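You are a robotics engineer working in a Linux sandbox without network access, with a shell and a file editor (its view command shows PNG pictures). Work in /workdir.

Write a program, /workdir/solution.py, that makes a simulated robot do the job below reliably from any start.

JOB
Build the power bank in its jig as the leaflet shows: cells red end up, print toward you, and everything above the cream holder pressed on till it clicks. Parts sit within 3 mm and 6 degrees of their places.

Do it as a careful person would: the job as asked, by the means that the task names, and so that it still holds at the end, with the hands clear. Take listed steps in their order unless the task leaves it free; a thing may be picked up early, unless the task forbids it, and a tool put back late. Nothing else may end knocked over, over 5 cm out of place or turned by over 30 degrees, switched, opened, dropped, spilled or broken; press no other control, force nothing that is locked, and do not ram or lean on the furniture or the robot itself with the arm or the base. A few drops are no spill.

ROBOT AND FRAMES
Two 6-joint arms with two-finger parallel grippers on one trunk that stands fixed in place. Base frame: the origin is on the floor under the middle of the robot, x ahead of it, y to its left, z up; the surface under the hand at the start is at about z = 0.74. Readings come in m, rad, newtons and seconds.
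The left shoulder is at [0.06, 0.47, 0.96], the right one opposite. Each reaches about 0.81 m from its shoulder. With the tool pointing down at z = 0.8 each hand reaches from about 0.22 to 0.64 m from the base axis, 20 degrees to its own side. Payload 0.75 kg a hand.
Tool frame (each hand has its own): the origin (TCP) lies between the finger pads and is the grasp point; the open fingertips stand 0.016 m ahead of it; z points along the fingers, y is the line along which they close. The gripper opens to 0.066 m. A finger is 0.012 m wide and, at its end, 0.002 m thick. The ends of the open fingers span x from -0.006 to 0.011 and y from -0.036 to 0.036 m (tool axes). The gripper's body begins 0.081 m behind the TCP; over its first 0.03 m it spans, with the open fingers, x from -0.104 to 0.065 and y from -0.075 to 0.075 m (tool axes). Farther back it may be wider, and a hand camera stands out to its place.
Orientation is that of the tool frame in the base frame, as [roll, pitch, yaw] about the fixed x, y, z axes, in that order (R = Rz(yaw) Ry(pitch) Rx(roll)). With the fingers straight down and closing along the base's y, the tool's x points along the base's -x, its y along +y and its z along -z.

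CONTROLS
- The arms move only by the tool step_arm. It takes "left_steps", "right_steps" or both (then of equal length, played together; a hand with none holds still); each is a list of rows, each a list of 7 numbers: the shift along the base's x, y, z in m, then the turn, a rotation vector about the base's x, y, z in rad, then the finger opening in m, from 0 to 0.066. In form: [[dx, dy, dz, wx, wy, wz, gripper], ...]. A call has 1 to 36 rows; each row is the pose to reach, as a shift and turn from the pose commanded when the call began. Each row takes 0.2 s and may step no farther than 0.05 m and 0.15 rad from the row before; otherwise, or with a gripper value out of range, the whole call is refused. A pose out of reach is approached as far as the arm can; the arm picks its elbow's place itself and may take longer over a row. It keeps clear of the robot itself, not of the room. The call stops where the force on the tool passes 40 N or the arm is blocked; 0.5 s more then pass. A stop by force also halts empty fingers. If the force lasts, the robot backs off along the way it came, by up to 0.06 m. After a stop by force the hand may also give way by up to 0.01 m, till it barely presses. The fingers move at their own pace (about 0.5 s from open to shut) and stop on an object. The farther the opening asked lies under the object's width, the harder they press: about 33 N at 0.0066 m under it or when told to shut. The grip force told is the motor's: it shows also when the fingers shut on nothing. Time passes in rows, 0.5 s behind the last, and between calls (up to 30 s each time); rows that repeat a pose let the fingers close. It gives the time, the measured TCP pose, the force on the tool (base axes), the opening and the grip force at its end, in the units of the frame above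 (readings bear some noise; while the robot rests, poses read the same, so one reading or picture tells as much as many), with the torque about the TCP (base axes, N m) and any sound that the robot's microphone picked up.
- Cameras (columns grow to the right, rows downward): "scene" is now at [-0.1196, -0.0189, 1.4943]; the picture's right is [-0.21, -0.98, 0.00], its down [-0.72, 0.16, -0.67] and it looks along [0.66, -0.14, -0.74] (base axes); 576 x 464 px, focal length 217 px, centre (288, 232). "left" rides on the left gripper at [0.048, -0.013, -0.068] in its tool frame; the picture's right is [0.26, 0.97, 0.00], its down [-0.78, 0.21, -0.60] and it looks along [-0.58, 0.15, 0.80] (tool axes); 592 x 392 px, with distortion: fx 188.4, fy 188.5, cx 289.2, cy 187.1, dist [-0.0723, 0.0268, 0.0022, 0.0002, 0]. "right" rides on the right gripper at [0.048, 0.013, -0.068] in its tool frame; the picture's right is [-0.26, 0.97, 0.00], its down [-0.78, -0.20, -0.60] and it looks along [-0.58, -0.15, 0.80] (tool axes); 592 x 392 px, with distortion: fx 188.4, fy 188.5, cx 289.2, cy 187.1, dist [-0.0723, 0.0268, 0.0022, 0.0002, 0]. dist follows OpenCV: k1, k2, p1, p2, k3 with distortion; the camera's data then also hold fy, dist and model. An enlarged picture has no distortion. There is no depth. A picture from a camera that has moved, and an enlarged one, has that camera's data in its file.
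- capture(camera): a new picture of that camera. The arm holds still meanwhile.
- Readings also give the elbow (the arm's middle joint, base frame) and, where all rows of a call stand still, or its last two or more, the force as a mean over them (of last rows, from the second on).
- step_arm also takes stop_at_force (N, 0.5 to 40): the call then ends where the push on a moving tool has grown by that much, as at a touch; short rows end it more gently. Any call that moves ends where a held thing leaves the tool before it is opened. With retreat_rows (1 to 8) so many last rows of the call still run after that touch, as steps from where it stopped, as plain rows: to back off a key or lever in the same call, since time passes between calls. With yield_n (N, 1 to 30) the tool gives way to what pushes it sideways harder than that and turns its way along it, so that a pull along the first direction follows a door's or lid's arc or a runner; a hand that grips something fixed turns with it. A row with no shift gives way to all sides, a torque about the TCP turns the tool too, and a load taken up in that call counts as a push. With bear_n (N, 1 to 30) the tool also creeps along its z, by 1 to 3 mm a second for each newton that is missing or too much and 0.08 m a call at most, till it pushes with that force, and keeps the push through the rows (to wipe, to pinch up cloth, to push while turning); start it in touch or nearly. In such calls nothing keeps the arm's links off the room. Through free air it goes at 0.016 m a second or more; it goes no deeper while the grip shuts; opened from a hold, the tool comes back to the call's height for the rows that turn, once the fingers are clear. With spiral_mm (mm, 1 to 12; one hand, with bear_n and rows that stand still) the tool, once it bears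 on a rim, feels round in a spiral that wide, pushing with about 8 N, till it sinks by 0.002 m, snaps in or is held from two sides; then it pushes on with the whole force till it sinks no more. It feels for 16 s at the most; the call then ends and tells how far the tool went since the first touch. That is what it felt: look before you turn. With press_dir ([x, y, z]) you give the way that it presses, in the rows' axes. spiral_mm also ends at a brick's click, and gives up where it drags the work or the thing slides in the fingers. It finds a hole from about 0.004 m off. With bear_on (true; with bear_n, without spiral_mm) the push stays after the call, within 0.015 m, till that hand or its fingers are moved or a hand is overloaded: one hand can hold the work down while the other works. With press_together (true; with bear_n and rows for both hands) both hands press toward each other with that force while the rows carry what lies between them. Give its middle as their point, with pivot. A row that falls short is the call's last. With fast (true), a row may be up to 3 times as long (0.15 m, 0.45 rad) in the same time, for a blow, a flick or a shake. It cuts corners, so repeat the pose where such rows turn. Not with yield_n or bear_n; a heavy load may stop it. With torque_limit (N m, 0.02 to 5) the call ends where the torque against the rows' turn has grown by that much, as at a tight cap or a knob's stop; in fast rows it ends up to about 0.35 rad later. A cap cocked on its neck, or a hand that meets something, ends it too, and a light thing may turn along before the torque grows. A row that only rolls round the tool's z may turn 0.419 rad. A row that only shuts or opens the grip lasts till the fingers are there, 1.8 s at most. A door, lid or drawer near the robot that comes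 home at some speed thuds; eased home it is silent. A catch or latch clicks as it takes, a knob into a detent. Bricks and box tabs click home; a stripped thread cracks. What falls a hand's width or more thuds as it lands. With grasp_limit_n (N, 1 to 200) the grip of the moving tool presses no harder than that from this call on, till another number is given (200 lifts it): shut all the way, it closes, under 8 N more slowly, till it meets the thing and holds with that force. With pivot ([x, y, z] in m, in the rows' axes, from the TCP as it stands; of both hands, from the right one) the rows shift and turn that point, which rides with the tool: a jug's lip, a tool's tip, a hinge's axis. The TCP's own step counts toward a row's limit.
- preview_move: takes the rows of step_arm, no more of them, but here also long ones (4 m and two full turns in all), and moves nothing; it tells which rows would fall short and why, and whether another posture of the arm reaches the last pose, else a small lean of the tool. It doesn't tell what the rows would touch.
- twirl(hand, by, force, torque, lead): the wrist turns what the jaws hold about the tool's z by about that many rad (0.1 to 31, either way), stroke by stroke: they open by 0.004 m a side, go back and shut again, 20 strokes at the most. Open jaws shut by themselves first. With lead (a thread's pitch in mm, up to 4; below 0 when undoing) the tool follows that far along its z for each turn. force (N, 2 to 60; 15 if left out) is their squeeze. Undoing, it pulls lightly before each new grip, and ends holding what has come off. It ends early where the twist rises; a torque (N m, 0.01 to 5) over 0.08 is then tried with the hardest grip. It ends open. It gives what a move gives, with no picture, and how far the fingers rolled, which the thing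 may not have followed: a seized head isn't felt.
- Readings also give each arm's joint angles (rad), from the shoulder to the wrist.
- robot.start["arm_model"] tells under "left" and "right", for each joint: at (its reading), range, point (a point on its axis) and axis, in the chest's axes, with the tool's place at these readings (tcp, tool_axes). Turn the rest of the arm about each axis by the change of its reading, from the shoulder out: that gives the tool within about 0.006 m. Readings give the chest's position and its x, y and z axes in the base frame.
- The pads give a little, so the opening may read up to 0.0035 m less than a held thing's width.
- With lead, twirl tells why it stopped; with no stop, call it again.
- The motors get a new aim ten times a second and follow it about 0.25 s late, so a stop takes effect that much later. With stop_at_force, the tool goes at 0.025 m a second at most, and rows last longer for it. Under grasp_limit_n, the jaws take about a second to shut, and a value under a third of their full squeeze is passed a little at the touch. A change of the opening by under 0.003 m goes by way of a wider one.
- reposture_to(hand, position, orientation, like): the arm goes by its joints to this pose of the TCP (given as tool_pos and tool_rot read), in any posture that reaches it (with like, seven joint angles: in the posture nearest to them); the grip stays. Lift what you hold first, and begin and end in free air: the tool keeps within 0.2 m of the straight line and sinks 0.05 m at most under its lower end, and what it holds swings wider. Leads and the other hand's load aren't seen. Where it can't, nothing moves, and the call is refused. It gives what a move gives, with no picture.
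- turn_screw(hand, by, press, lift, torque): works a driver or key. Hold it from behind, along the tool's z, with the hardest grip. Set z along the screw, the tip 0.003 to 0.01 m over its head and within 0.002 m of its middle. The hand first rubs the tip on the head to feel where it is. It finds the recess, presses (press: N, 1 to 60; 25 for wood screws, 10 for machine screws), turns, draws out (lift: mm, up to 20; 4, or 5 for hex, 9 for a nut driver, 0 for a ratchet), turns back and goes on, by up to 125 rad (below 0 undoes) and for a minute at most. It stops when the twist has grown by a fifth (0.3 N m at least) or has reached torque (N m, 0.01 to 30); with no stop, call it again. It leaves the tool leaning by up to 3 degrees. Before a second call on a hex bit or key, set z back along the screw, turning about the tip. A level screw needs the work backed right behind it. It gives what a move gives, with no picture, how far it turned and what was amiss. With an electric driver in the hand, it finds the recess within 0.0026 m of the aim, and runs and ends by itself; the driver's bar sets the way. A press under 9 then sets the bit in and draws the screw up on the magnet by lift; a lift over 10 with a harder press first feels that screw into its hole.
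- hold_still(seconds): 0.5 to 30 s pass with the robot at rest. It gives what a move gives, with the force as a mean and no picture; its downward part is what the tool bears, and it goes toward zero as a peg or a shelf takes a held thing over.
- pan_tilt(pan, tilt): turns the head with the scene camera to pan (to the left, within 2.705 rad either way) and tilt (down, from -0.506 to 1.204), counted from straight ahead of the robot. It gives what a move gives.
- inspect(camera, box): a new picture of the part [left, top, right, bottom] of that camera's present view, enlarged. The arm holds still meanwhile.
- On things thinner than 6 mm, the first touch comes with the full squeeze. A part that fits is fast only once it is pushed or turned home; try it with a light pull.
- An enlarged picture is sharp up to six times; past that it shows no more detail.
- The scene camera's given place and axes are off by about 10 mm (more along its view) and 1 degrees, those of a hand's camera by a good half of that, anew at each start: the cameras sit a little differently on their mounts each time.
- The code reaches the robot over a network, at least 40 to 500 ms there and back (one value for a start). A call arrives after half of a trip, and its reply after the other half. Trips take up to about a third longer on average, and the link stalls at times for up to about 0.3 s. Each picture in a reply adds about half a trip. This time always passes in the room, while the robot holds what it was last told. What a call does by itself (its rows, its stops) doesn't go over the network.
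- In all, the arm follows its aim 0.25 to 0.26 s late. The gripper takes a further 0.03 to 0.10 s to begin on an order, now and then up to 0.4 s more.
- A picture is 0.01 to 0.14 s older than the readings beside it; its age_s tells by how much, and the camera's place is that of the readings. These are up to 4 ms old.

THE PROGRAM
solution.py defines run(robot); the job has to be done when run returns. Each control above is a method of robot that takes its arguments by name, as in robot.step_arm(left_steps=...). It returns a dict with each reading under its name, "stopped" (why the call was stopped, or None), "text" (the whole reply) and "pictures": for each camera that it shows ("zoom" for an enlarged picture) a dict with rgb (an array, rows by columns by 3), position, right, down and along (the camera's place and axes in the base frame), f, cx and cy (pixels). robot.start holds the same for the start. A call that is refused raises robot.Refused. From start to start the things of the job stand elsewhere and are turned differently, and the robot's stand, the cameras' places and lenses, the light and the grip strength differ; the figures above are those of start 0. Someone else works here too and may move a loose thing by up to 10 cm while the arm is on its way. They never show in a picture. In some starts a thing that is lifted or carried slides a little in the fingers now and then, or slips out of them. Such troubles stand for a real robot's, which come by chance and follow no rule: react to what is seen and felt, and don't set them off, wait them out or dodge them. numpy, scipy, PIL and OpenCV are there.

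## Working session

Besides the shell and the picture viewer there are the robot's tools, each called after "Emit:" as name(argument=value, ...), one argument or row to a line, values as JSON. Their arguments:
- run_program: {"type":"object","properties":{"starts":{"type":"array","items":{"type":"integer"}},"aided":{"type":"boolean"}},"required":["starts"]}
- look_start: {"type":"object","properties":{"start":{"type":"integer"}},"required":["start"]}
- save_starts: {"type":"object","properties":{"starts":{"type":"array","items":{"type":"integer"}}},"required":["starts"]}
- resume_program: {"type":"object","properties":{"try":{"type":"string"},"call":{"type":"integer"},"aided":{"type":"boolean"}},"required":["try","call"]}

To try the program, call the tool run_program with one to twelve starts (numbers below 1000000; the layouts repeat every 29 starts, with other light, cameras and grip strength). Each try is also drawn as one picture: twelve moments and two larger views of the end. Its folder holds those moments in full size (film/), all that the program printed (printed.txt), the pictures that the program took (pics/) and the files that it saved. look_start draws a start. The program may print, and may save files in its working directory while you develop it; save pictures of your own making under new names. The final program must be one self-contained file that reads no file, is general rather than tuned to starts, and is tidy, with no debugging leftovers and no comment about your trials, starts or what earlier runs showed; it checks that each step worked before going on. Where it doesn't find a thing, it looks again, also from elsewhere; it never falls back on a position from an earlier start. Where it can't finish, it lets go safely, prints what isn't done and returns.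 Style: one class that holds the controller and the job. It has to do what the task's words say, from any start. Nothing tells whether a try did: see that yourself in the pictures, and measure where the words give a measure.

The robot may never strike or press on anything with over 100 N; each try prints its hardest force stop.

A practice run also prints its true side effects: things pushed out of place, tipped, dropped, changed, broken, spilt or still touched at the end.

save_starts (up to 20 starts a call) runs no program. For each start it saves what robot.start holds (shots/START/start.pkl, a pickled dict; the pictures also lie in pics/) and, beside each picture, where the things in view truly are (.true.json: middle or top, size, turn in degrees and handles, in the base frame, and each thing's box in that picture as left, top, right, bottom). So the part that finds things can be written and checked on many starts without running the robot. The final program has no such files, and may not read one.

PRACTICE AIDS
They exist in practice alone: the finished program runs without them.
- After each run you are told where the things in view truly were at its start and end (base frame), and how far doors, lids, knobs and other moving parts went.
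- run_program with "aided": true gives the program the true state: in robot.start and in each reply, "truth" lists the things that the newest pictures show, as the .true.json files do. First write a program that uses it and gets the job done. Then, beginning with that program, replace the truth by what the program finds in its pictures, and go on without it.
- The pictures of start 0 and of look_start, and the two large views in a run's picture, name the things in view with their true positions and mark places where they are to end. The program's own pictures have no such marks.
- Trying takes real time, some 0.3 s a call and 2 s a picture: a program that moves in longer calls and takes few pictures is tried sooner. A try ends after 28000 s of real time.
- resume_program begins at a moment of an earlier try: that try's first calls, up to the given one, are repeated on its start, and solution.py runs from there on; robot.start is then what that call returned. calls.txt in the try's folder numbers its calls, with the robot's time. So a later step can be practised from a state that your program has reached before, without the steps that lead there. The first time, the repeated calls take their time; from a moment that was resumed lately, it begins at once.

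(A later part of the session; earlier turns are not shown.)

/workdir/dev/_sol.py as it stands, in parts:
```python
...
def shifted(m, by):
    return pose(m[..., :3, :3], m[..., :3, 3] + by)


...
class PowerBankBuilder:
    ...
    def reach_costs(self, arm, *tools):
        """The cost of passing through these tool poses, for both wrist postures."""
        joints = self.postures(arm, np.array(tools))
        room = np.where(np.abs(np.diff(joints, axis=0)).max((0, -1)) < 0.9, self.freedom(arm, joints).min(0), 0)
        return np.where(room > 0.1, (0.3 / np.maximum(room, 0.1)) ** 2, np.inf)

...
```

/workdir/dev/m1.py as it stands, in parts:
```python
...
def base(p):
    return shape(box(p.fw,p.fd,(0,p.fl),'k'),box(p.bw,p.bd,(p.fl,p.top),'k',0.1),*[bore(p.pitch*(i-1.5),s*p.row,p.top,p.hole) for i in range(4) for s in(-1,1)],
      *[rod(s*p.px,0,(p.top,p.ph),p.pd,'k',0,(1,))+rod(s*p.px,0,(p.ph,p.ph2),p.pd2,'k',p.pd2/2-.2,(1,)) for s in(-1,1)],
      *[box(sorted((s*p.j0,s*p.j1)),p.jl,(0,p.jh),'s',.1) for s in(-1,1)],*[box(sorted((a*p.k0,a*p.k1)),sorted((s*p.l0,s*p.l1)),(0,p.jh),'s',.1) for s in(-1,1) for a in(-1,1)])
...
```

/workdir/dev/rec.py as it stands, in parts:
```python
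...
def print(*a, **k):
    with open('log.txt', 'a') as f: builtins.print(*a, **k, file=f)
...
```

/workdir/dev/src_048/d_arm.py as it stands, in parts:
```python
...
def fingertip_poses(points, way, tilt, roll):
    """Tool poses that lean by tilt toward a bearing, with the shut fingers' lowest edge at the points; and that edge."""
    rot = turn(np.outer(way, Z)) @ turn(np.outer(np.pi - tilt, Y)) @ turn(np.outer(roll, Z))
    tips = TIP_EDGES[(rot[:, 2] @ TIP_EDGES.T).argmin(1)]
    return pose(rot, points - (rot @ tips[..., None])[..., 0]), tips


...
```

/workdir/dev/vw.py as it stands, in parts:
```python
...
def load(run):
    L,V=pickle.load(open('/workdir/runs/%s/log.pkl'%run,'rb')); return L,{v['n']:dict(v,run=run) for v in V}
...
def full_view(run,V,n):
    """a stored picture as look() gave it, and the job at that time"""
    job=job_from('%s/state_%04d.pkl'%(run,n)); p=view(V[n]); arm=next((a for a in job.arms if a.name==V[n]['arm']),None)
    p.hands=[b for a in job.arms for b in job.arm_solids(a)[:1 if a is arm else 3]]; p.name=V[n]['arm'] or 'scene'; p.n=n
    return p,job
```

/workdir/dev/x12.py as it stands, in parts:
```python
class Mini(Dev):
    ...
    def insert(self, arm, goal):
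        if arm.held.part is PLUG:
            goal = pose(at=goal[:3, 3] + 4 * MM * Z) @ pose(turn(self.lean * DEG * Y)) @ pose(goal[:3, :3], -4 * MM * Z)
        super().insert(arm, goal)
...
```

```bash
cd /workdir/runs; for d in 049_*; do echo "#### $d"; awk '/^== plug/{p=1} p' $d/log.txt | grep "==\|SOUND\|seated\|Snag\|press \|vision\|F 13\|F 10.8" | awk '/F 1/{f=$0; next} /vision/{print f} {print}' | tr -s ' ' | cut -c1-110; done
```

```text
#### 049_start406
== plug 7
 SOUND 222 heard snap
 seated 0.84 [ 0.5 -0.3 0.8 23. 71.9 -10.1]
 press plug [ -2. 0. 104.] tilt 33 roll 0
 F 10.8 [-4.1 -2.2 -6.3] [-0.9, 1.7, 7.9]
vision [ 0.619 0.14 -2.552 61.94 -117.685 66.311]
 press plug [ 8. -0. 104.] tilt 33 roll 0
 F 10.8 [ 9.3 -3.1 -22. ] [-8.3, -7.2, 3.9]
vision [ 0.598 -0.363 -3.415 46.262 -19.489 9.253]
== plug -10
Snag: out of the right arm's reach.
== plug 0
 SOUND 329 heard snap
 seated 0.91 [ -0.1 -0. -0.9 27.5 24. -14.7]
 press plug [-22. 0. 104.] tilt 41 roll 0
 F 10.8 [ 1.6 0.3 -5.2] [8.4, 5.8, 11.4]
vision [ 0.21 0.042 -2.491 89.996 -90.888 86.231]
== plug 4
 SOUND 427 heard snap
 seated 0.82 [ -0.2 0. 1.3 39.6 46.3 -16. ]
 press plug [-42. 0. 104.] tilt 41 roll 0
 F 10.8 [ 0.9 0.1 -6.3] [6.8, 4.3, 8.9]
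vision [ 0.546 0.637 -1.242 -32.06 -213.387 -53.822]
#### 049_start407
== plug 7
 SOUND 253 heard snap
 seated 0.86 [ 0.9 0.2 0.6 3.2 74.1 -26.6]
 press plug [ -2. 0. 104.] tilt 33 roll 0
 F 10.8 [-3.3 -1.4 -5.3] [5.3, 4.8, 9.7]
vision [ 0.781 -0.203 -2.133 85.385 -104.53 61.687]
 press plug [ 8. -0. 104.] tilt 33 roll 0
 F 10.8 [ 2.7 1.6 -3.2] [8.6, 5.2, 14.3]
vision [-0.133 -0.226 -3.635 27.954 38.059 49.511]
== plug -10
 SOUND 362 heard snap
 seated 0.72 [ -0.5 -0.3 -1.9 7.1 -76.1 63.5]
 press plug [-12. -0. 104.] tilt 41 roll 0
 F 10.8 [ 2.1 0.5 -5.3] [-6.7, -3.0, 11.4]
vision [ 0.697 -0.183 -1.874 -8.894 -144.55 77.268]
== plug 4
Snag: the way leads out of reach.
== plug 0
 SOUND 445 heard thud
Snag: the plug slipped out of the fingers.
== plug 0
Snag: no plug is to be seen.
== plug 0
Snag: no plug is to be seen.
#### 049_start408
== plug -7
 SOUND 304 heard snap
 seated 0.92 [ -0.3 -0.3 -1.8 6.6 -41.2 32. ]
 press plug [ 8. -0. 104.] tilt 33 roll 0
 F 10.8 [ 1.3 1. -2.6] [-0.9, -2.3, 12.2]
vision [-0.154 -0.289 -3.357 34.145 61.321 5.278]
 press plug [ -2. 0. 104.] tilt 33 roll 0
 F 10.8 [-0.9 -0.5 -1.5] [-0.6, -0.1, 14.6]
vision [-0.032 -0.195 -3.767 40.137 15.955 22.875]
== plug 10
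 seated 0.63 [ -0.1 -0.1 3.3 48.6 10.3 -30.1]
 press plug [-17. -1. 107.] tilt 41 roll 0
 SOUND 403 heard snap
 seated 0.38 [0. 0. 0. 0. 0. 0.]
 press plug [-22. 0. 104.] tilt 41 roll 0
 F 13.0 [ 0.6 1. -4.6] [0.7, 0.3, 14.3]
vision [ 0.028 -0.081 -1.253 79.673 97.673 49.959]
== plug -4
 SOUND 460 heard snap
 seated 0.70 [ 0.1 0.2 -0.2 -2.7 -3. 26. ]
 press plug [-32. -0. 104.] tilt 41 roll 0
 F 13.0 [ 0.6 1. -4.6] [0.7, 0.3, 14.3]
vision [ -0.089 -0.846 0.505 28.076 258.936 -22.028]
#### 049_start409
== plug -7
 SOUND 287 heard snap
 seated 0.91 [ 0.1 0.2 -0.4 10. -55.2 24.9]
 press plug [ 8. 0. 104.] tilt 33 roll 0
 F 10.8 [ 4.3 1.8 -4.8] [5.8, 2.6, 11.6]
vision [ -0.298 -0.339 -1.598 33.49 183.773 9.391]
 press plug [ -2. 0. 104.] tilt 41 roll 0
 F 10.8 [-2.9 -2.5 -3.9] [1.1, 1.5, 12.2]
vision [ 0.557 -0.044 -3.058 77.429 -48.698 42.979]
== plug 10
Snag: the fingers missed the plug.
== plug 0
 SOUND 420 heard snap
 seated 0.82 [ -0.2 -0.5 0.6 32.7 -16.5 15.8]
 press plug [-22. 0. 104.] tilt 41 roll 0
 F 10.8 [-2.9 -2.5 -3.9] [1.1, 1.5, 12.2]
vision [ 1.116 0.477 -0.108 55.378 -272.459 39.06 ]
== plug -4
 SOUND 524 heard snap
 seated 0.80 [ 0.2 -0.3 1.1 25. -58.4 23.1]
 press plug [-32. -0. 104.] tilt 41 roll 0
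 F 10.8 [-2.9 -2.5 -3.9] [1.1, 1.5, 12.2]
vision [ 0.118 -0.36 1.187 14.559 338.434 -81.535]
#### 049_start440
== plug 7
 SOUND 279 heard snap
 seated 0.88 [ 0.3 -0.2 0. 23.4 76.3 -14.5]
 press plug [ -2. 0. 104.] tilt 41 roll 0
 F 10.8 [-1.9 -2.2 -5.2] [-3.7, -1.2, 9.2]
vision [ 0.571 -0.406 -2.919 65.112 -27.896 37.071]
 press plug [ 8. -0. 104.] tilt 33 roll 0
 F 10.8 [ 0.8 0.1 -3.8] [4.1, 2.4, 12.8]
vision [ 0.849 -0.275 -3.282 48.492 -17.385 -23.688]
== plug -10
Snag: out of the right arm's reach.
== plug 0
 SOUND 381 heard snap
 seated 0.87 [ 0.2 -0.4 -1.8 36.4 6.8 -1.3]
 press plug [-22. 0. 104.] tilt 41 roll 0
 F 10.8 [ 0.8 0.1 -3.8] [4.1, 2.4, 12.8]
vision [ 0.508 -0.638 -2.979 59.848 15.12 7.837]
== plug 4
 SOUND 472 heard snap
 seated 0.88 [ 0.4 -0.1 -0.4 29.7 -8.1 4.7]
 press plug [-42. 0. 104.] tilt 41 roll 0
 F 10.8 [ 0.8 0.1 -3.8] [4.1, 2.4, 12.8]
vision [ 0.243 0.284 -1.116 74.924 -124.294 80.698]
#### 049_start441
== plug -7
 SOUND 340 heard snap
 seated 0.95 [ -0.4 -0.1 -3.1 -0.7 -44.5 21.6]
 press plug [ 8. -0. 104.] tilt 33 roll 0
 F 10.8 [ 9.4 -3.1 -23.1] [-2.2, -1.4, 4.1]
vision [ -0.199 -2.287 -3.277 -83.196 53.35 100.576]
 press plug [ -2. 0. 104.] tilt 41 roll 0
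 F 10.8 [ 0.3 -0.8 -5.2] [2.7, 1.4, 11.2]
vision [ 0.228 -0.192 -3.357 41.848 -19.047 23.099]
== plug 10
 seated 0.49 [ -0.1 -0.2 1.4 -3.1 21.2 -32. ]
 press plug [-17. -0. 105.] tilt 41 roll 0
 SOUND 464 heard snap
 seated 0.59 [ 1.2 0.3 -0.2 3.1 80.1 -34.6]
 press plug [-22. 0. 104.] tilt 41 roll 0
 F 10.8 [ 0.2 0.7 -3.9] [4.1, 2.1, 11.2]
vision [ 0.22 0.347 -0.555 75.343 61.86 63.359]
== plug -4
Snag: out of the right arm's reach.
== plug 0
 SOUND 543 heard snap
 seated 0.82 [ 0.3 0.1 -0.1 30.2 5.2 12.8]
 press plug [-42. 0. 104.] tilt 41 roll 0
 F 10.8 [ 1.8 0.8 -5.1] [0.2, -0.4, 9.1]
vision [ 0.559 0.11 -1.658 57.356 -43.081 21.417]
```

```bash
cd /workdir/dev; cat > /tmp/a11.py <<'EOF'
import sys,pickle,glob; sys.path.insert(0,'/workdir/dev')
from vw import *
L,V=load('049_start408')
for e in L:
    if 300<=e['n']<=312 or 458<=e['n']<=466:
        print(e['n'],e['call'],e['kw'].get('camera'),len(e.get('truth',[])),[t['name'].split()[-1] for t in e.get('truth',[])][-9:])
EOF
./py /tmp/a11.py; grep -n -A12 "press plug" ../runs/049_start408/log.txt ../runs/049_start440/log.txt| grep "F \|alight\|press\|vision" | cut -d- -f3- | cut -c1-70 | head -70; grep -n -A14 "^def fingertip_poses" ../src/*.py | cut -d- -f3-; sed -n 130,197p ../src/c_vision.py
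```

```text
300 step_arm None 16 ['cell', 'holder', 'rail', 'rail', 'board', 'display', 'shell', 'lid', 'plug']
301 step_arm None 16 ['cell', 'holder', 'rail', 'rail', 'board', 'display', 'shell', 'lid', 'plug']
302 step_arm None 16 ['cell', 'holder', 'rail', 'rail', 'board', 'display', 'shell', 'lid', 'plug']
303 step_arm None 16 ['cell', 'holder', 'rail', 'rail', 'board', 'display', 'shell', 'lid', 'plug']
304 step_arm None 16 ['cell', 'holder', 'rail', 'rail', 'board', 'display', 'shell', 'lid', 'plug']
305 step_arm None 16 ['cell', 'holder', 'rail', 'rail', 'board', 'display', 'shell', 'lid', 'plug']
306 step_arm None 16 ['cell', 'holder', 'rail', 'rail', 'board', 'display', 'shell', 'lid', 'plug']
307 step_arm None 16 ['cell', 'holder', 'rail', 'rail', 'board', 'display', 'shell', 'lid', 'plug']
308 inspect right 16 ['cell', 'holder', 'rail', 'rail', 'board', 'display', 'shell', 'lid', 'plug']
309 reposture_to None 16 ['cell', 'holder', 'rail', 'rail', 'board', 'display', 'shell', 'lid', 'plug']
310 step_arm None 16 ['cell', 'holder', 'rail', 'rail', 'board', 'display', 'shell', 'lid', 'plug']
311 step_arm None 16 ['cell', 'holder', 'rail', 'rail', 'board', 'display', 'shell', 'lid', 'plug']
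312 reposture_to None 16 ['cell', 'holder', 'rail', 'rail', 'board', 'display', 'shell', 'lid', 'plug']
458 step_arm None 16 ['cell', 'holder', 'rail', 'rail', 'board', 'display', 'shell', 'lid', 'cap']
459 step_arm None 16 ['cell', 'holder', 'rail', 'rail', 'board', 'display', 'shell', 'lid', 'cap']
460 step_arm None 16 ['cell', 'holder', 'rail', 'rail', 'board', 'display', 'shell', 'lid', 'cap']
461 step_arm None 16 ['cell', 'holder', 'rail', 'rail', 'board', 'display', 'shell', 'lid', 'cap']
462 step_arm None 16 ['cell', 'holder', 'rail', 'rail', 'board', 'display', 'shell', 'lid', 'cap']
463 step_arm None 16 ['cell', 'holder', 'rail', 'rail', 'board', 'display', 'shell', 'lid', 'cap']
464 inspect right 16 ['cell', 'holder', 'rail', 'rail', 'board', 'display', 'shell', 'lid', 'plug']
465 reposture_to None 16 ['cell', 'holder', 'rail', 'rail', 'board', 'display', 'shell', 'lid', 'plug']
466 step_arm None 16 ['cell', 'holder', 'rail', 'rail', 'board', 'display', 'shell', 'lid', 'plug']

   alight 323 [-0.8  0.8  5.7] [ 0.6  0.4 -1.5]
    F 2.2 [ 0.1  0.4 -0.6] [-7.4, -6.4, 3.2]
    F 4.3 [ 0.3  1.1 -1.5] [4.7, 2.9, 7.3]
    F 6.5 [ 0.8  0.8 -2.2] [-6.1, -4.9, 8.0]
    F 8.7 [ 1.2  0.8 -2.6] [-2.3, -2.2, 10.0]
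    F 10.8 [ 1.3  1.  -2.6] [-0.9, -2.3, 12.2]
vision [-0.154 -0.289 -3.357 34.145 61.321  5.278]
  pressed 1 331 owed 0 oard(0 0 -16 yaw 0 tilt 0)

   alight 338 [-0.2  0.6  3.5] [ 0.9 -0.5 -2.5]
    F 2.2 [-0.8 -0.7 -0.9] [-10.2, -6.7, 3.4]
    F 4.3 [-1.1 -0.1 -1.4] [5.7, 4.9, 7.7]
    F 6.5 [-0.8 -0.7 -1.4] [-9.7, -6.6, 7.3]
    F 8.7 [-1.  -0.2 -1.5] [7.4, 6.5, 13.2]
    F 10.8 [-0.9 -0.5 -1.5] [-0.6, -0.1, 14.6]
vision [-0.032 -0.195 -3.767 40.137 15.955 22.875]
  pressed -1 346 owed 0 oard(1 0 -16 yaw 0 tilt 0)
1. 107.] tilt 41 roll 0
   alight 400 [-0.1  1.   6. ] [0.9 1.  0.5]
    F 2.2 [-0.4  0.4 -0.2] [-1.5, -0.9, 4.2]
    F 4.3 [ 1.2  0.7 -0.7] [-6.5, -4.1, 5.6]
    F 6.5 [ 2.6  1.1 -2.7] [-3.4, -2.9, 7.6]

   alight 419 [-0.4  0.5  6.9] [-0.2 -0.3  0.9]
    F 1.9 [-0.1  0.5 -0.1] [-11.6, -7.2, 3.1]
    F 3.9 [-0.9 -0.  -0.5] [-8.8, -5.6, 5.6]
    F 5.8 [-1.8 -0.8 -1.7] [-7.1, -4.9, 7.8]
    F 7.7 [-3.  -1.3 -3.2] [-5.8, -3.3, 6.8]
    F 9.6 [-3.3 -1.9 -3.9] [-4.9, -1.8, 8.6]
vision [ 0.028 -0.081 -1.253 79.673 97.673 49.959]
  pressed -1 427 owed 0 oard(0 -1 -16 yaw 0 tilt 0)
0. 104.] tilt 41 roll 0
   alight 474 [-0.8  0.1  5.1] [2.7 1.1 0.4]
    F 1.4 [-0.2  0.4  0. ] [2.0, 1.7, 5.5]
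    F 2.8 [ 1.3  1.1 -2.1] [-6.6, -6.1, 6.7]
    F 4.1 [ 1.5  1.1 -2.8] [-5.8, -5.2, 7.3]
    F 5.5 [ 1.7  1.  -3. ] [3.3, 1.5, 8.1]
    F 6.9 [ 1.7  0.9 -3.2] [-0.4, -1.5, 9.2]
vision [ -0.089  -0.846   0.505  28.076 258.936 -22.028]
  pressed 1 482 owed 0 oard(0 0 -16 yaw 0 tilt 0) plug(0 36 -2 yaw -1 

   alight 292 [-0.6  0.6  4.7] [0.3 0.4 1.1]
    F 2.2 [-0.6 -0.7 -0.7] [-6.4, -2.2, 4.8]
    F 4.3 [-1.6 -1.  -2. ] [-6.3, -2.8, 6.6]
    F 6.5 [-2.5 -2.  -4. ] [-2.7, 0.0, 6.5]
    F 8.7 [-2.2 -2.2 -4.7] [0.3, 1.3, 8.0]
    F 10.8 [-1.9 -2.2 -5.2] [-3.7, -1.2, 9.2]
vision [  0.571  -0.406  -2.919  65.112 -27.896  37.071]
  pressed -1 300 owed 0 oard(-1 0 -16 yaw 0 tilt 0)

   alight 314 [-0.1  1.5  6.7] [ 0.7  0.4 -0.7]
    F 2.2 [ 0.5 -0.8 -2.8] [-9.7, -5.9, 2.3]
    F 4.3 [ 0.4  0.1 -3.1] [0.6, 0.1, 6.0]
    F 6.5 [ 0.6 -0.3 -3.3] [-9.3, -7.0, 5.1]
    F 8.7 [ 0.7  0.2 -3.8] [7.1, 3.8, 12.1]
    F 10.8 [ 0.8  0.1 -3.8] [4.1, 2.4, 12.8]
vision [  0.849  -0.275  -3.282  48.492 -17.385 -23.688]
  pressed 1 322 owed 0 oard(-1 0 -16 yaw 0 tilt 0)

   alight 395 [0.1 0.4 4.3] [ 2.3 -0.1 -2. ]
    F 1.9 [-0.1  0.  -0.1] [-12.0, -6.6, 3.7]
    F 3.9 [-0.5 -0.1 -0.4] [-7.8, -4.6, 6.0]
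    F 5.8 [-0.2 -0.1 -1.5] [-8.6, -6.7, 6.7]
    F 7.7 [ 0.1 -0.3 -1.6] [-6.9, -5.2, 8.1]
    F 9.6 [-0.2  0.2 -2. ] [5.0, 3.4, 12.1]
vision [ 0.508 -0.638 -2.979 59.848 15.12   7.837]
  pressed -1 403 owed 0 oard(0 0 -16 yaw 0 tilt 0)

   alight 488 [-0.9  0.4  4.4] [-0.2 -1.5  0.6]
../src/d_arm.py:109:def fingertip_poses(points, way, tilt, roll):
    """Tool poses that lean by tilt toward a bearing, with the shut fingers' lowest edge at the points; and that edge."""
    rot = turn(np.outer(way, Z)) @ turn(np.outer(np.pi - tilt, Y)) @ turn(np.outer(roll, Z))
    tips = TIP_EDGES[(rot[:, 2] @ TIP_EDGES.T).argmin(1)]
    return pose(rot, points - (rot @ tips[..., None])[..., 0]), tips


PALM_SHAPE = shape([section_solid(sections) for sections in PALM])
WRIST_SHAPE = shape(box(130, 130, (-280, -140), None)[-1:])
FOREARM_SHAPE = shape(box(80, 80, (-40, 330), None)[-1:])
FINGER_SKIN = np.vstack([skin(FINGER[0], 2.5, 10), skin(FINGER[1], 16, 20)])
PALM_SKIN = np.vstack([skin(sections, step, step) for sections, step in zip(PALM, (20, 20, 14, 30))])
SKIN = np.vstack([FINGER_SKIN, FINGER_SKIN * [1, -1, 1, 1], PALM_SKIN])
SWAY = np.repeat([0.5, -0.5, 0], [len(FINGER_SKIN), len(FINGER_SKIN), len(PALM_SKIN)])

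            rows = np.c_[pull, np.cross(points - m[:3, 3], pull)]
            noise = 0.5 ** 2 + (0.12 * MM * pic.f / depth) ** 2
            weight = sure * np.where(seen.rim, 1, 0.5) / (1 + (miss / width) ** 2) ** 2 / noise / max(1, len(miss) / 60)
            information = prior + rows.T @ (rows * weight[:, None])
            m = nudged(m, np.linalg.solve(information, prior @ offset(m, anchor) + rows.T @ (weight * miss)))
    share = cover @ prior
    return Record(pose=nudged(anchor, share @ offset(anchor, m)), seems=m, seen=len(miss),
                  match=float(np.mean(np.minimum(2 * sure, 1) * np.exp(-0.125 * miss ** 2 / noise))),
                  cover=cover - share @ cover + share @ np.linalg.inv(information) @ share.T)


def edge_maps(pic, shrink):
    """Edge sureness in eight directions, at 1 / shrink of the picture's size."""
    if not pic.maps:
        angles = np.arange(8, dtype=np.float32) * np.float32(np.pi / 8)
        pic.maps[1] = [edge_strength(pic, pic.tensor, np.cos(a), np.sin(a))[1] for a in angles]
    if shrink not in pic.maps:
        kernel = np.ones((shrink | 1, shrink | 1), np.uint8)
        maps = np.array([cv2.blur(cv2.dilate(m, kernel), kernel.shape)[::shrink, ::shrink] for m in pic.maps[1]])
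        pic.maps[shrink] = np.pad(maps, ((0, 0), (1, 1), (1, 1)), constant_values=0.2)
    return pic.maps[shrink]


def search(body, start, pic, cover, tries=1500):
    """Poses, best first, whose edges match the picture; cover is the covariance of the start's error."""
    seen = outline(body, start, pic)
    if len(seen.index) < 6:
        return [start]
    every = slice(None, None, max(1, len(seen.index) // 110))
    points, normals = seen.points[every], seen.normals[every]
    way = np.round(np.arctan2(normals[:, 1], normals[:, 0]) * 8 / np.pi).astype(int) % 8
    values, vectors = np.linalg.eigh(cover)
    root = vectors * np.sqrt(np.maximum(values, 0))
    random = np.random.default_rng(0)
    arms = ((points - start[:3, 3]) @ pic.pose[:3, :3]).astype(np.float32)
    origin = (start[:3, 3] - pic.pose[:3, 3]) @ pic.pose[:3, :3]

    def pixels_after(draws):
        steps = (draws @ root.T).reshape(-1, 2, 3) @ pic.pose[:3, :3]
        local = turn(steps[:, 1]).astype(np.float32) @ arms.T + (origin + steps[:, 0]).astype(np.float32)[..., None]
        return local[:, :2] / np.maximum(local[:, 2:], 1e-3) * np.float32(pic.f) + pic.centre.astype(np.float32)[:, None]

    blur = np.sqrt(np.median(np.square(pixels_after(np.eye(6)) - seen.pixels[every].T).sum((0, 1))))
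    best, scale = np.zeros((1, 6)), 1.2
    for _ in range(4):
        shrink = int(min((2, 3, 5, 8), key=lambda s: abs(s - blur * scale / 4)))
        draws = np.vstack([best, best[random.integers(len(best), size=tries)] + scale * random.normal(size=(tries, 6))])
        maps = edge_maps(pic, shrink)
        col, row = np.moveaxis((pixels_after(draws) / shrink + 1.5).astype(np.int32), 1, 0)
        score = maps[way, np.clip(row, 0, maps.shape[1] - 1), np.clip(col, 0, maps.shape[2] - 1)].mean(1)
        best = draws[np.argsort(0.003 * np.square(draws).sum(1) - score)[:25]]
        if blur * scale < 4:
            break
        scale, tries = 0.4 * scale, max(tries // 2, 400)
    spots, kept = pixels_after(best), []
    for i in range(len(best)):
        if all(np.abs(spots[i] - spots[k]).mean() > 2.5 for k in kept):
            kept.append(i)
    return [nudged(start, root @ best[i]) for i in kept[:3]]


def locate(body, start, pic, cover, tries=1500):
    """Searches about the start for the shape in the picture and fits it there."""
    slack = 5 * min(np.linalg.norm(carry(start, body.middle) - pic.pose[:3, 3]), 0.3) / pic.f
    guesses = search(body, start, pic, cover + illusion(body, start, pic), tries)
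    return max((fit(body, m, pic, cover, slack, start) for m in guesses), key=lambda found: found.match)
```

```bash
cd /workdir/dev; grep -n -A8 "^def leeway\|^LOWEST\|^TIP_EDGES\|^FINGER =" ../src/d_arm.py | cut -c1-200; for d in /tmp/keep/047_* /tmp/keep/048_*; do ln -s $d /workdir/runs/; done; cat > /tmp/a12.py <<'EOF'
import sys,pickle,glob; sys.path.insert(0,'/workdir/dev')
from vw import *
for run in ('047_start406','047_start416','047_start433','047_start417','047_start418'):
    L,V=load(run); n=max(V); p,job=full_view(run,V,n); arm=job.nearer
    print(run,arm.name,(arm.base[:3,3]*1e3).round())
    for x in (-37,3):
        point=np.array([x,0,103.6])*MM
        tilt, way = np.mgrid[25:66:8, -40:41:10].reshape(2, -1) * DEG
        b=np.arctan2(*(point - arm.base[:3, 3])[1::-1])
        tools, tips = fingertip_poses(point, way + b, tilt, 0*tilt)
        c=job.reach_costs(arm, shifted(tools, 0.015 * Z), shifted(tools, -4 * MM * Z)).min(-1).reshape(6,9)
        if x==-37: print(x,'bearing %.0f'%(b/DEG)); print(c.round(1))
    # force vs elbow
R=[]
for d in sorted(glob.glob('/workdir/runs/047_*')):
    L,V=load(d.split('/')[-1])
    for e in L:
        if e.get('call')=='step_arm':
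            for h in ('left','right'):
                if h+'_steps' in e['kw'] and h+'_force' in e: R.append((e[h+'_joint angles'][3],np.linalg.norm(e[h+'_force'][:2])))
R=np.array(R)
for a in np.arange(0.3,0.9,0.05):
    s=R[(R[:,0]>=a)&(R[:,0]<a+.05),1]
    if len(s): print('%.2f'%a,len(s),np.percentile(s,[50,90,100]).round(0))
EOF
./py /tmp/a12.py
```

```text
6:LOWEST = np.array([-3.054, -1.815, 0.197, -3.054, -1.833, -3.054])
7-HIGHEST = np.array([3.054, 1.222, 3.107, 3.054, 2.199, 3.054])
8-READ = [0, 1, 3, 4, 5, 6]
9-STIFFNESS = np.array([100, 258, 235, 55, 105, 33])
10-# How far a joint's aim must lead it, in rad: for the weight that it bears (per N m), and for friction.
11-SAG = np.array([0, 3.15, 2.3, 17, 12, 30]) * 1e-3
12-DRAG = np.array([3.5, 4, 8, 3.5, 2, 4]) * 1e-3
13-LOADED_DRAG = np.array([0, 1.25, 0, 0, 0, 0]) * 1e-3
14-# The fingers' widest opening, and the least change of it that they make without a detour.
--
18:TIP_EDGES = np.array([(-2.8, 0, 16), (7.1, 0, 16), (2.2, -2, 16), (2.2, 2, 16)]) * MM
19-# Sections of a finger (y counts outward from the gap) and of the hand behind it: z, x and y spans.
20:FINGER = (((16, (-2.8, 7.1), (0, 2)), (-40, (-22.6, 17.8), (5.7, 26.6))),
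21-          ((-40, (-24, 24), (5.7, 29)), (-81, (-32, 33), (5.7, 40))))
22-PALM = (((-81, (-22, 33), (-75, 75)), (-110, (-22, 33), (-75, 75))),
23-        ((-85, (-104, -22), (-25, 25)), (-135, (-104, -22), (-25, 25))),
24-        ((-62, (40, 65), (-26, 26)), (-90, (33, 65), (-26, 26))),
25-        ((-110, (-38, 38), (-40, 40)), (-230, (-35, 35), (-35, 35))))
26-
27-
28-def chain(joints):
--
66:def leeway(joints):
67-    """How far a posture is from the joints' limits and from a straight elbow or wrist; 0.3 is well enough."""
68-    limits = np.minimum(joints - LOWEST, HIGHEST - joints).min(-1)
69-    return np.nan_to_num(np.minimum(np.minimum(4 * limits, joints[..., 2] - LOWEST[2]), 2 * np.abs(joints[..., 4]) - 0.1), nan=-1)
70-
71-
72-def joints_for(tool, counted, shift, angle):
73-    """The joint angles that agree best with a read tool pose and with the coarser joint readings."""
74-    weight = np.linalg.inv(spread(shift, angle))
047_start406 right [ 409. -559.  214.]
-37 bearing 129
[[inf inf inf inf inf inf inf inf inf]
 [inf inf inf inf inf inf inf inf inf]
 [inf inf 0.5 0.3 0.3 0.3 0.5 inf inf]
 [inf 0.3 0.2 0.2 0.2 0.2 0.2 0.3 inf]
 [0.7 0.2 0.1 0.5 inf 0.6 0.1 0.2 0.7]
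 [0.5 0.1 0.1 0.6 5.5 0.6 0.1 0.1 0.5]]
047_start416 right [ 403. -557.  214.]
-37 bearing 128
[[inf inf inf inf inf inf inf inf inf]
 [inf inf inf inf 6.6 inf inf inf inf]
 [inf 1.2 0.4 0.3 0.2 0.3 0.4 1.2 inf]
 [1.3 0.3 0.2 0.2 0.3 0.2 0.2 0.3 1.4]
 [0.4 0.2 0.1 0.6 inf 0.5 0.1 0.2 0.4]
 [0.3 0.1 0.1 0.5 2.7 0.5 0.1 0.1 0.3]]
047_start433 left [-437. -567.  212.]
-37 bearing 55
[[inf inf inf inf inf inf inf inf inf]
 [inf inf 0.8 0.5 0.4 0.5 0.8 inf inf]
 [1.3 0.3 0.2 0.2 0.2 0.2 0.2 0.3 1.3]
 [0.3 0.2 0.1 0.2 0.3 0.2 0.1 0.2 0.3]
 [0.2 0.1 0.2 0.8 inf 0.7 0.2 0.1 0.2]
 [0.1 0.1 0.1 0.5 2.7 0.4 0.1 0.1 0.1]]
047_start417 right [ 408. -574.  213.]
-37 bearing 128
[[inf inf inf inf inf inf inf inf inf]
 [inf inf inf inf inf inf inf inf inf]
 [inf inf 4.5 0.7 0.6 0.7 4.5 inf inf]
 [inf 0.7 0.3 0.2 0.2 0.2 0.3 0.7 inf]
 [inf 0.3 0.2 0.4 1.2 0.4 0.2 0.3 inf]
 [3.1 0.2 0.1 0.6 inf 0.6 0.1 0.2 2.7]]
047_start418 right [ 404. -569.  213.]
-37 bearing 128
[[inf inf inf inf inf inf inf inf inf]
 [inf inf inf inf inf inf inf inf inf]
 [inf inf 0.9 0.4 0.4 0.4 0.9 inf inf]
 [inf 0.4 0.2 0.2 0.2 0.2 0.2 0.4 inf]
 [1.9 0.2 0.1 0.4 1.9 0.4 0.1 0.2 1.9]
 [0.9 0.2 0.1 0.6 inf 0.6 0.1 0.2 0.9]]
0.30 2 [11. 18. 20.]
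0.35 6 [12. 16. 18.]
0.40 19 [ 8. 19. 32.]
0.45 48 [12. 18. 23.]
0.50 79 [11. 18. 23.]
0.55 103 [10. 18. 23.]
0.60 154 [ 9. 19. 23.]
0.65 310 [ 8. 19. 22.]
0.70 487 [ 8. 18. 21.]
0.75 565 [ 8. 18. 21.]
0.80 496 [ 8. 18. 22.]
0.85 493 [ 7. 17. 22.]
0.90 457 [ 7. 16. 19.]
```

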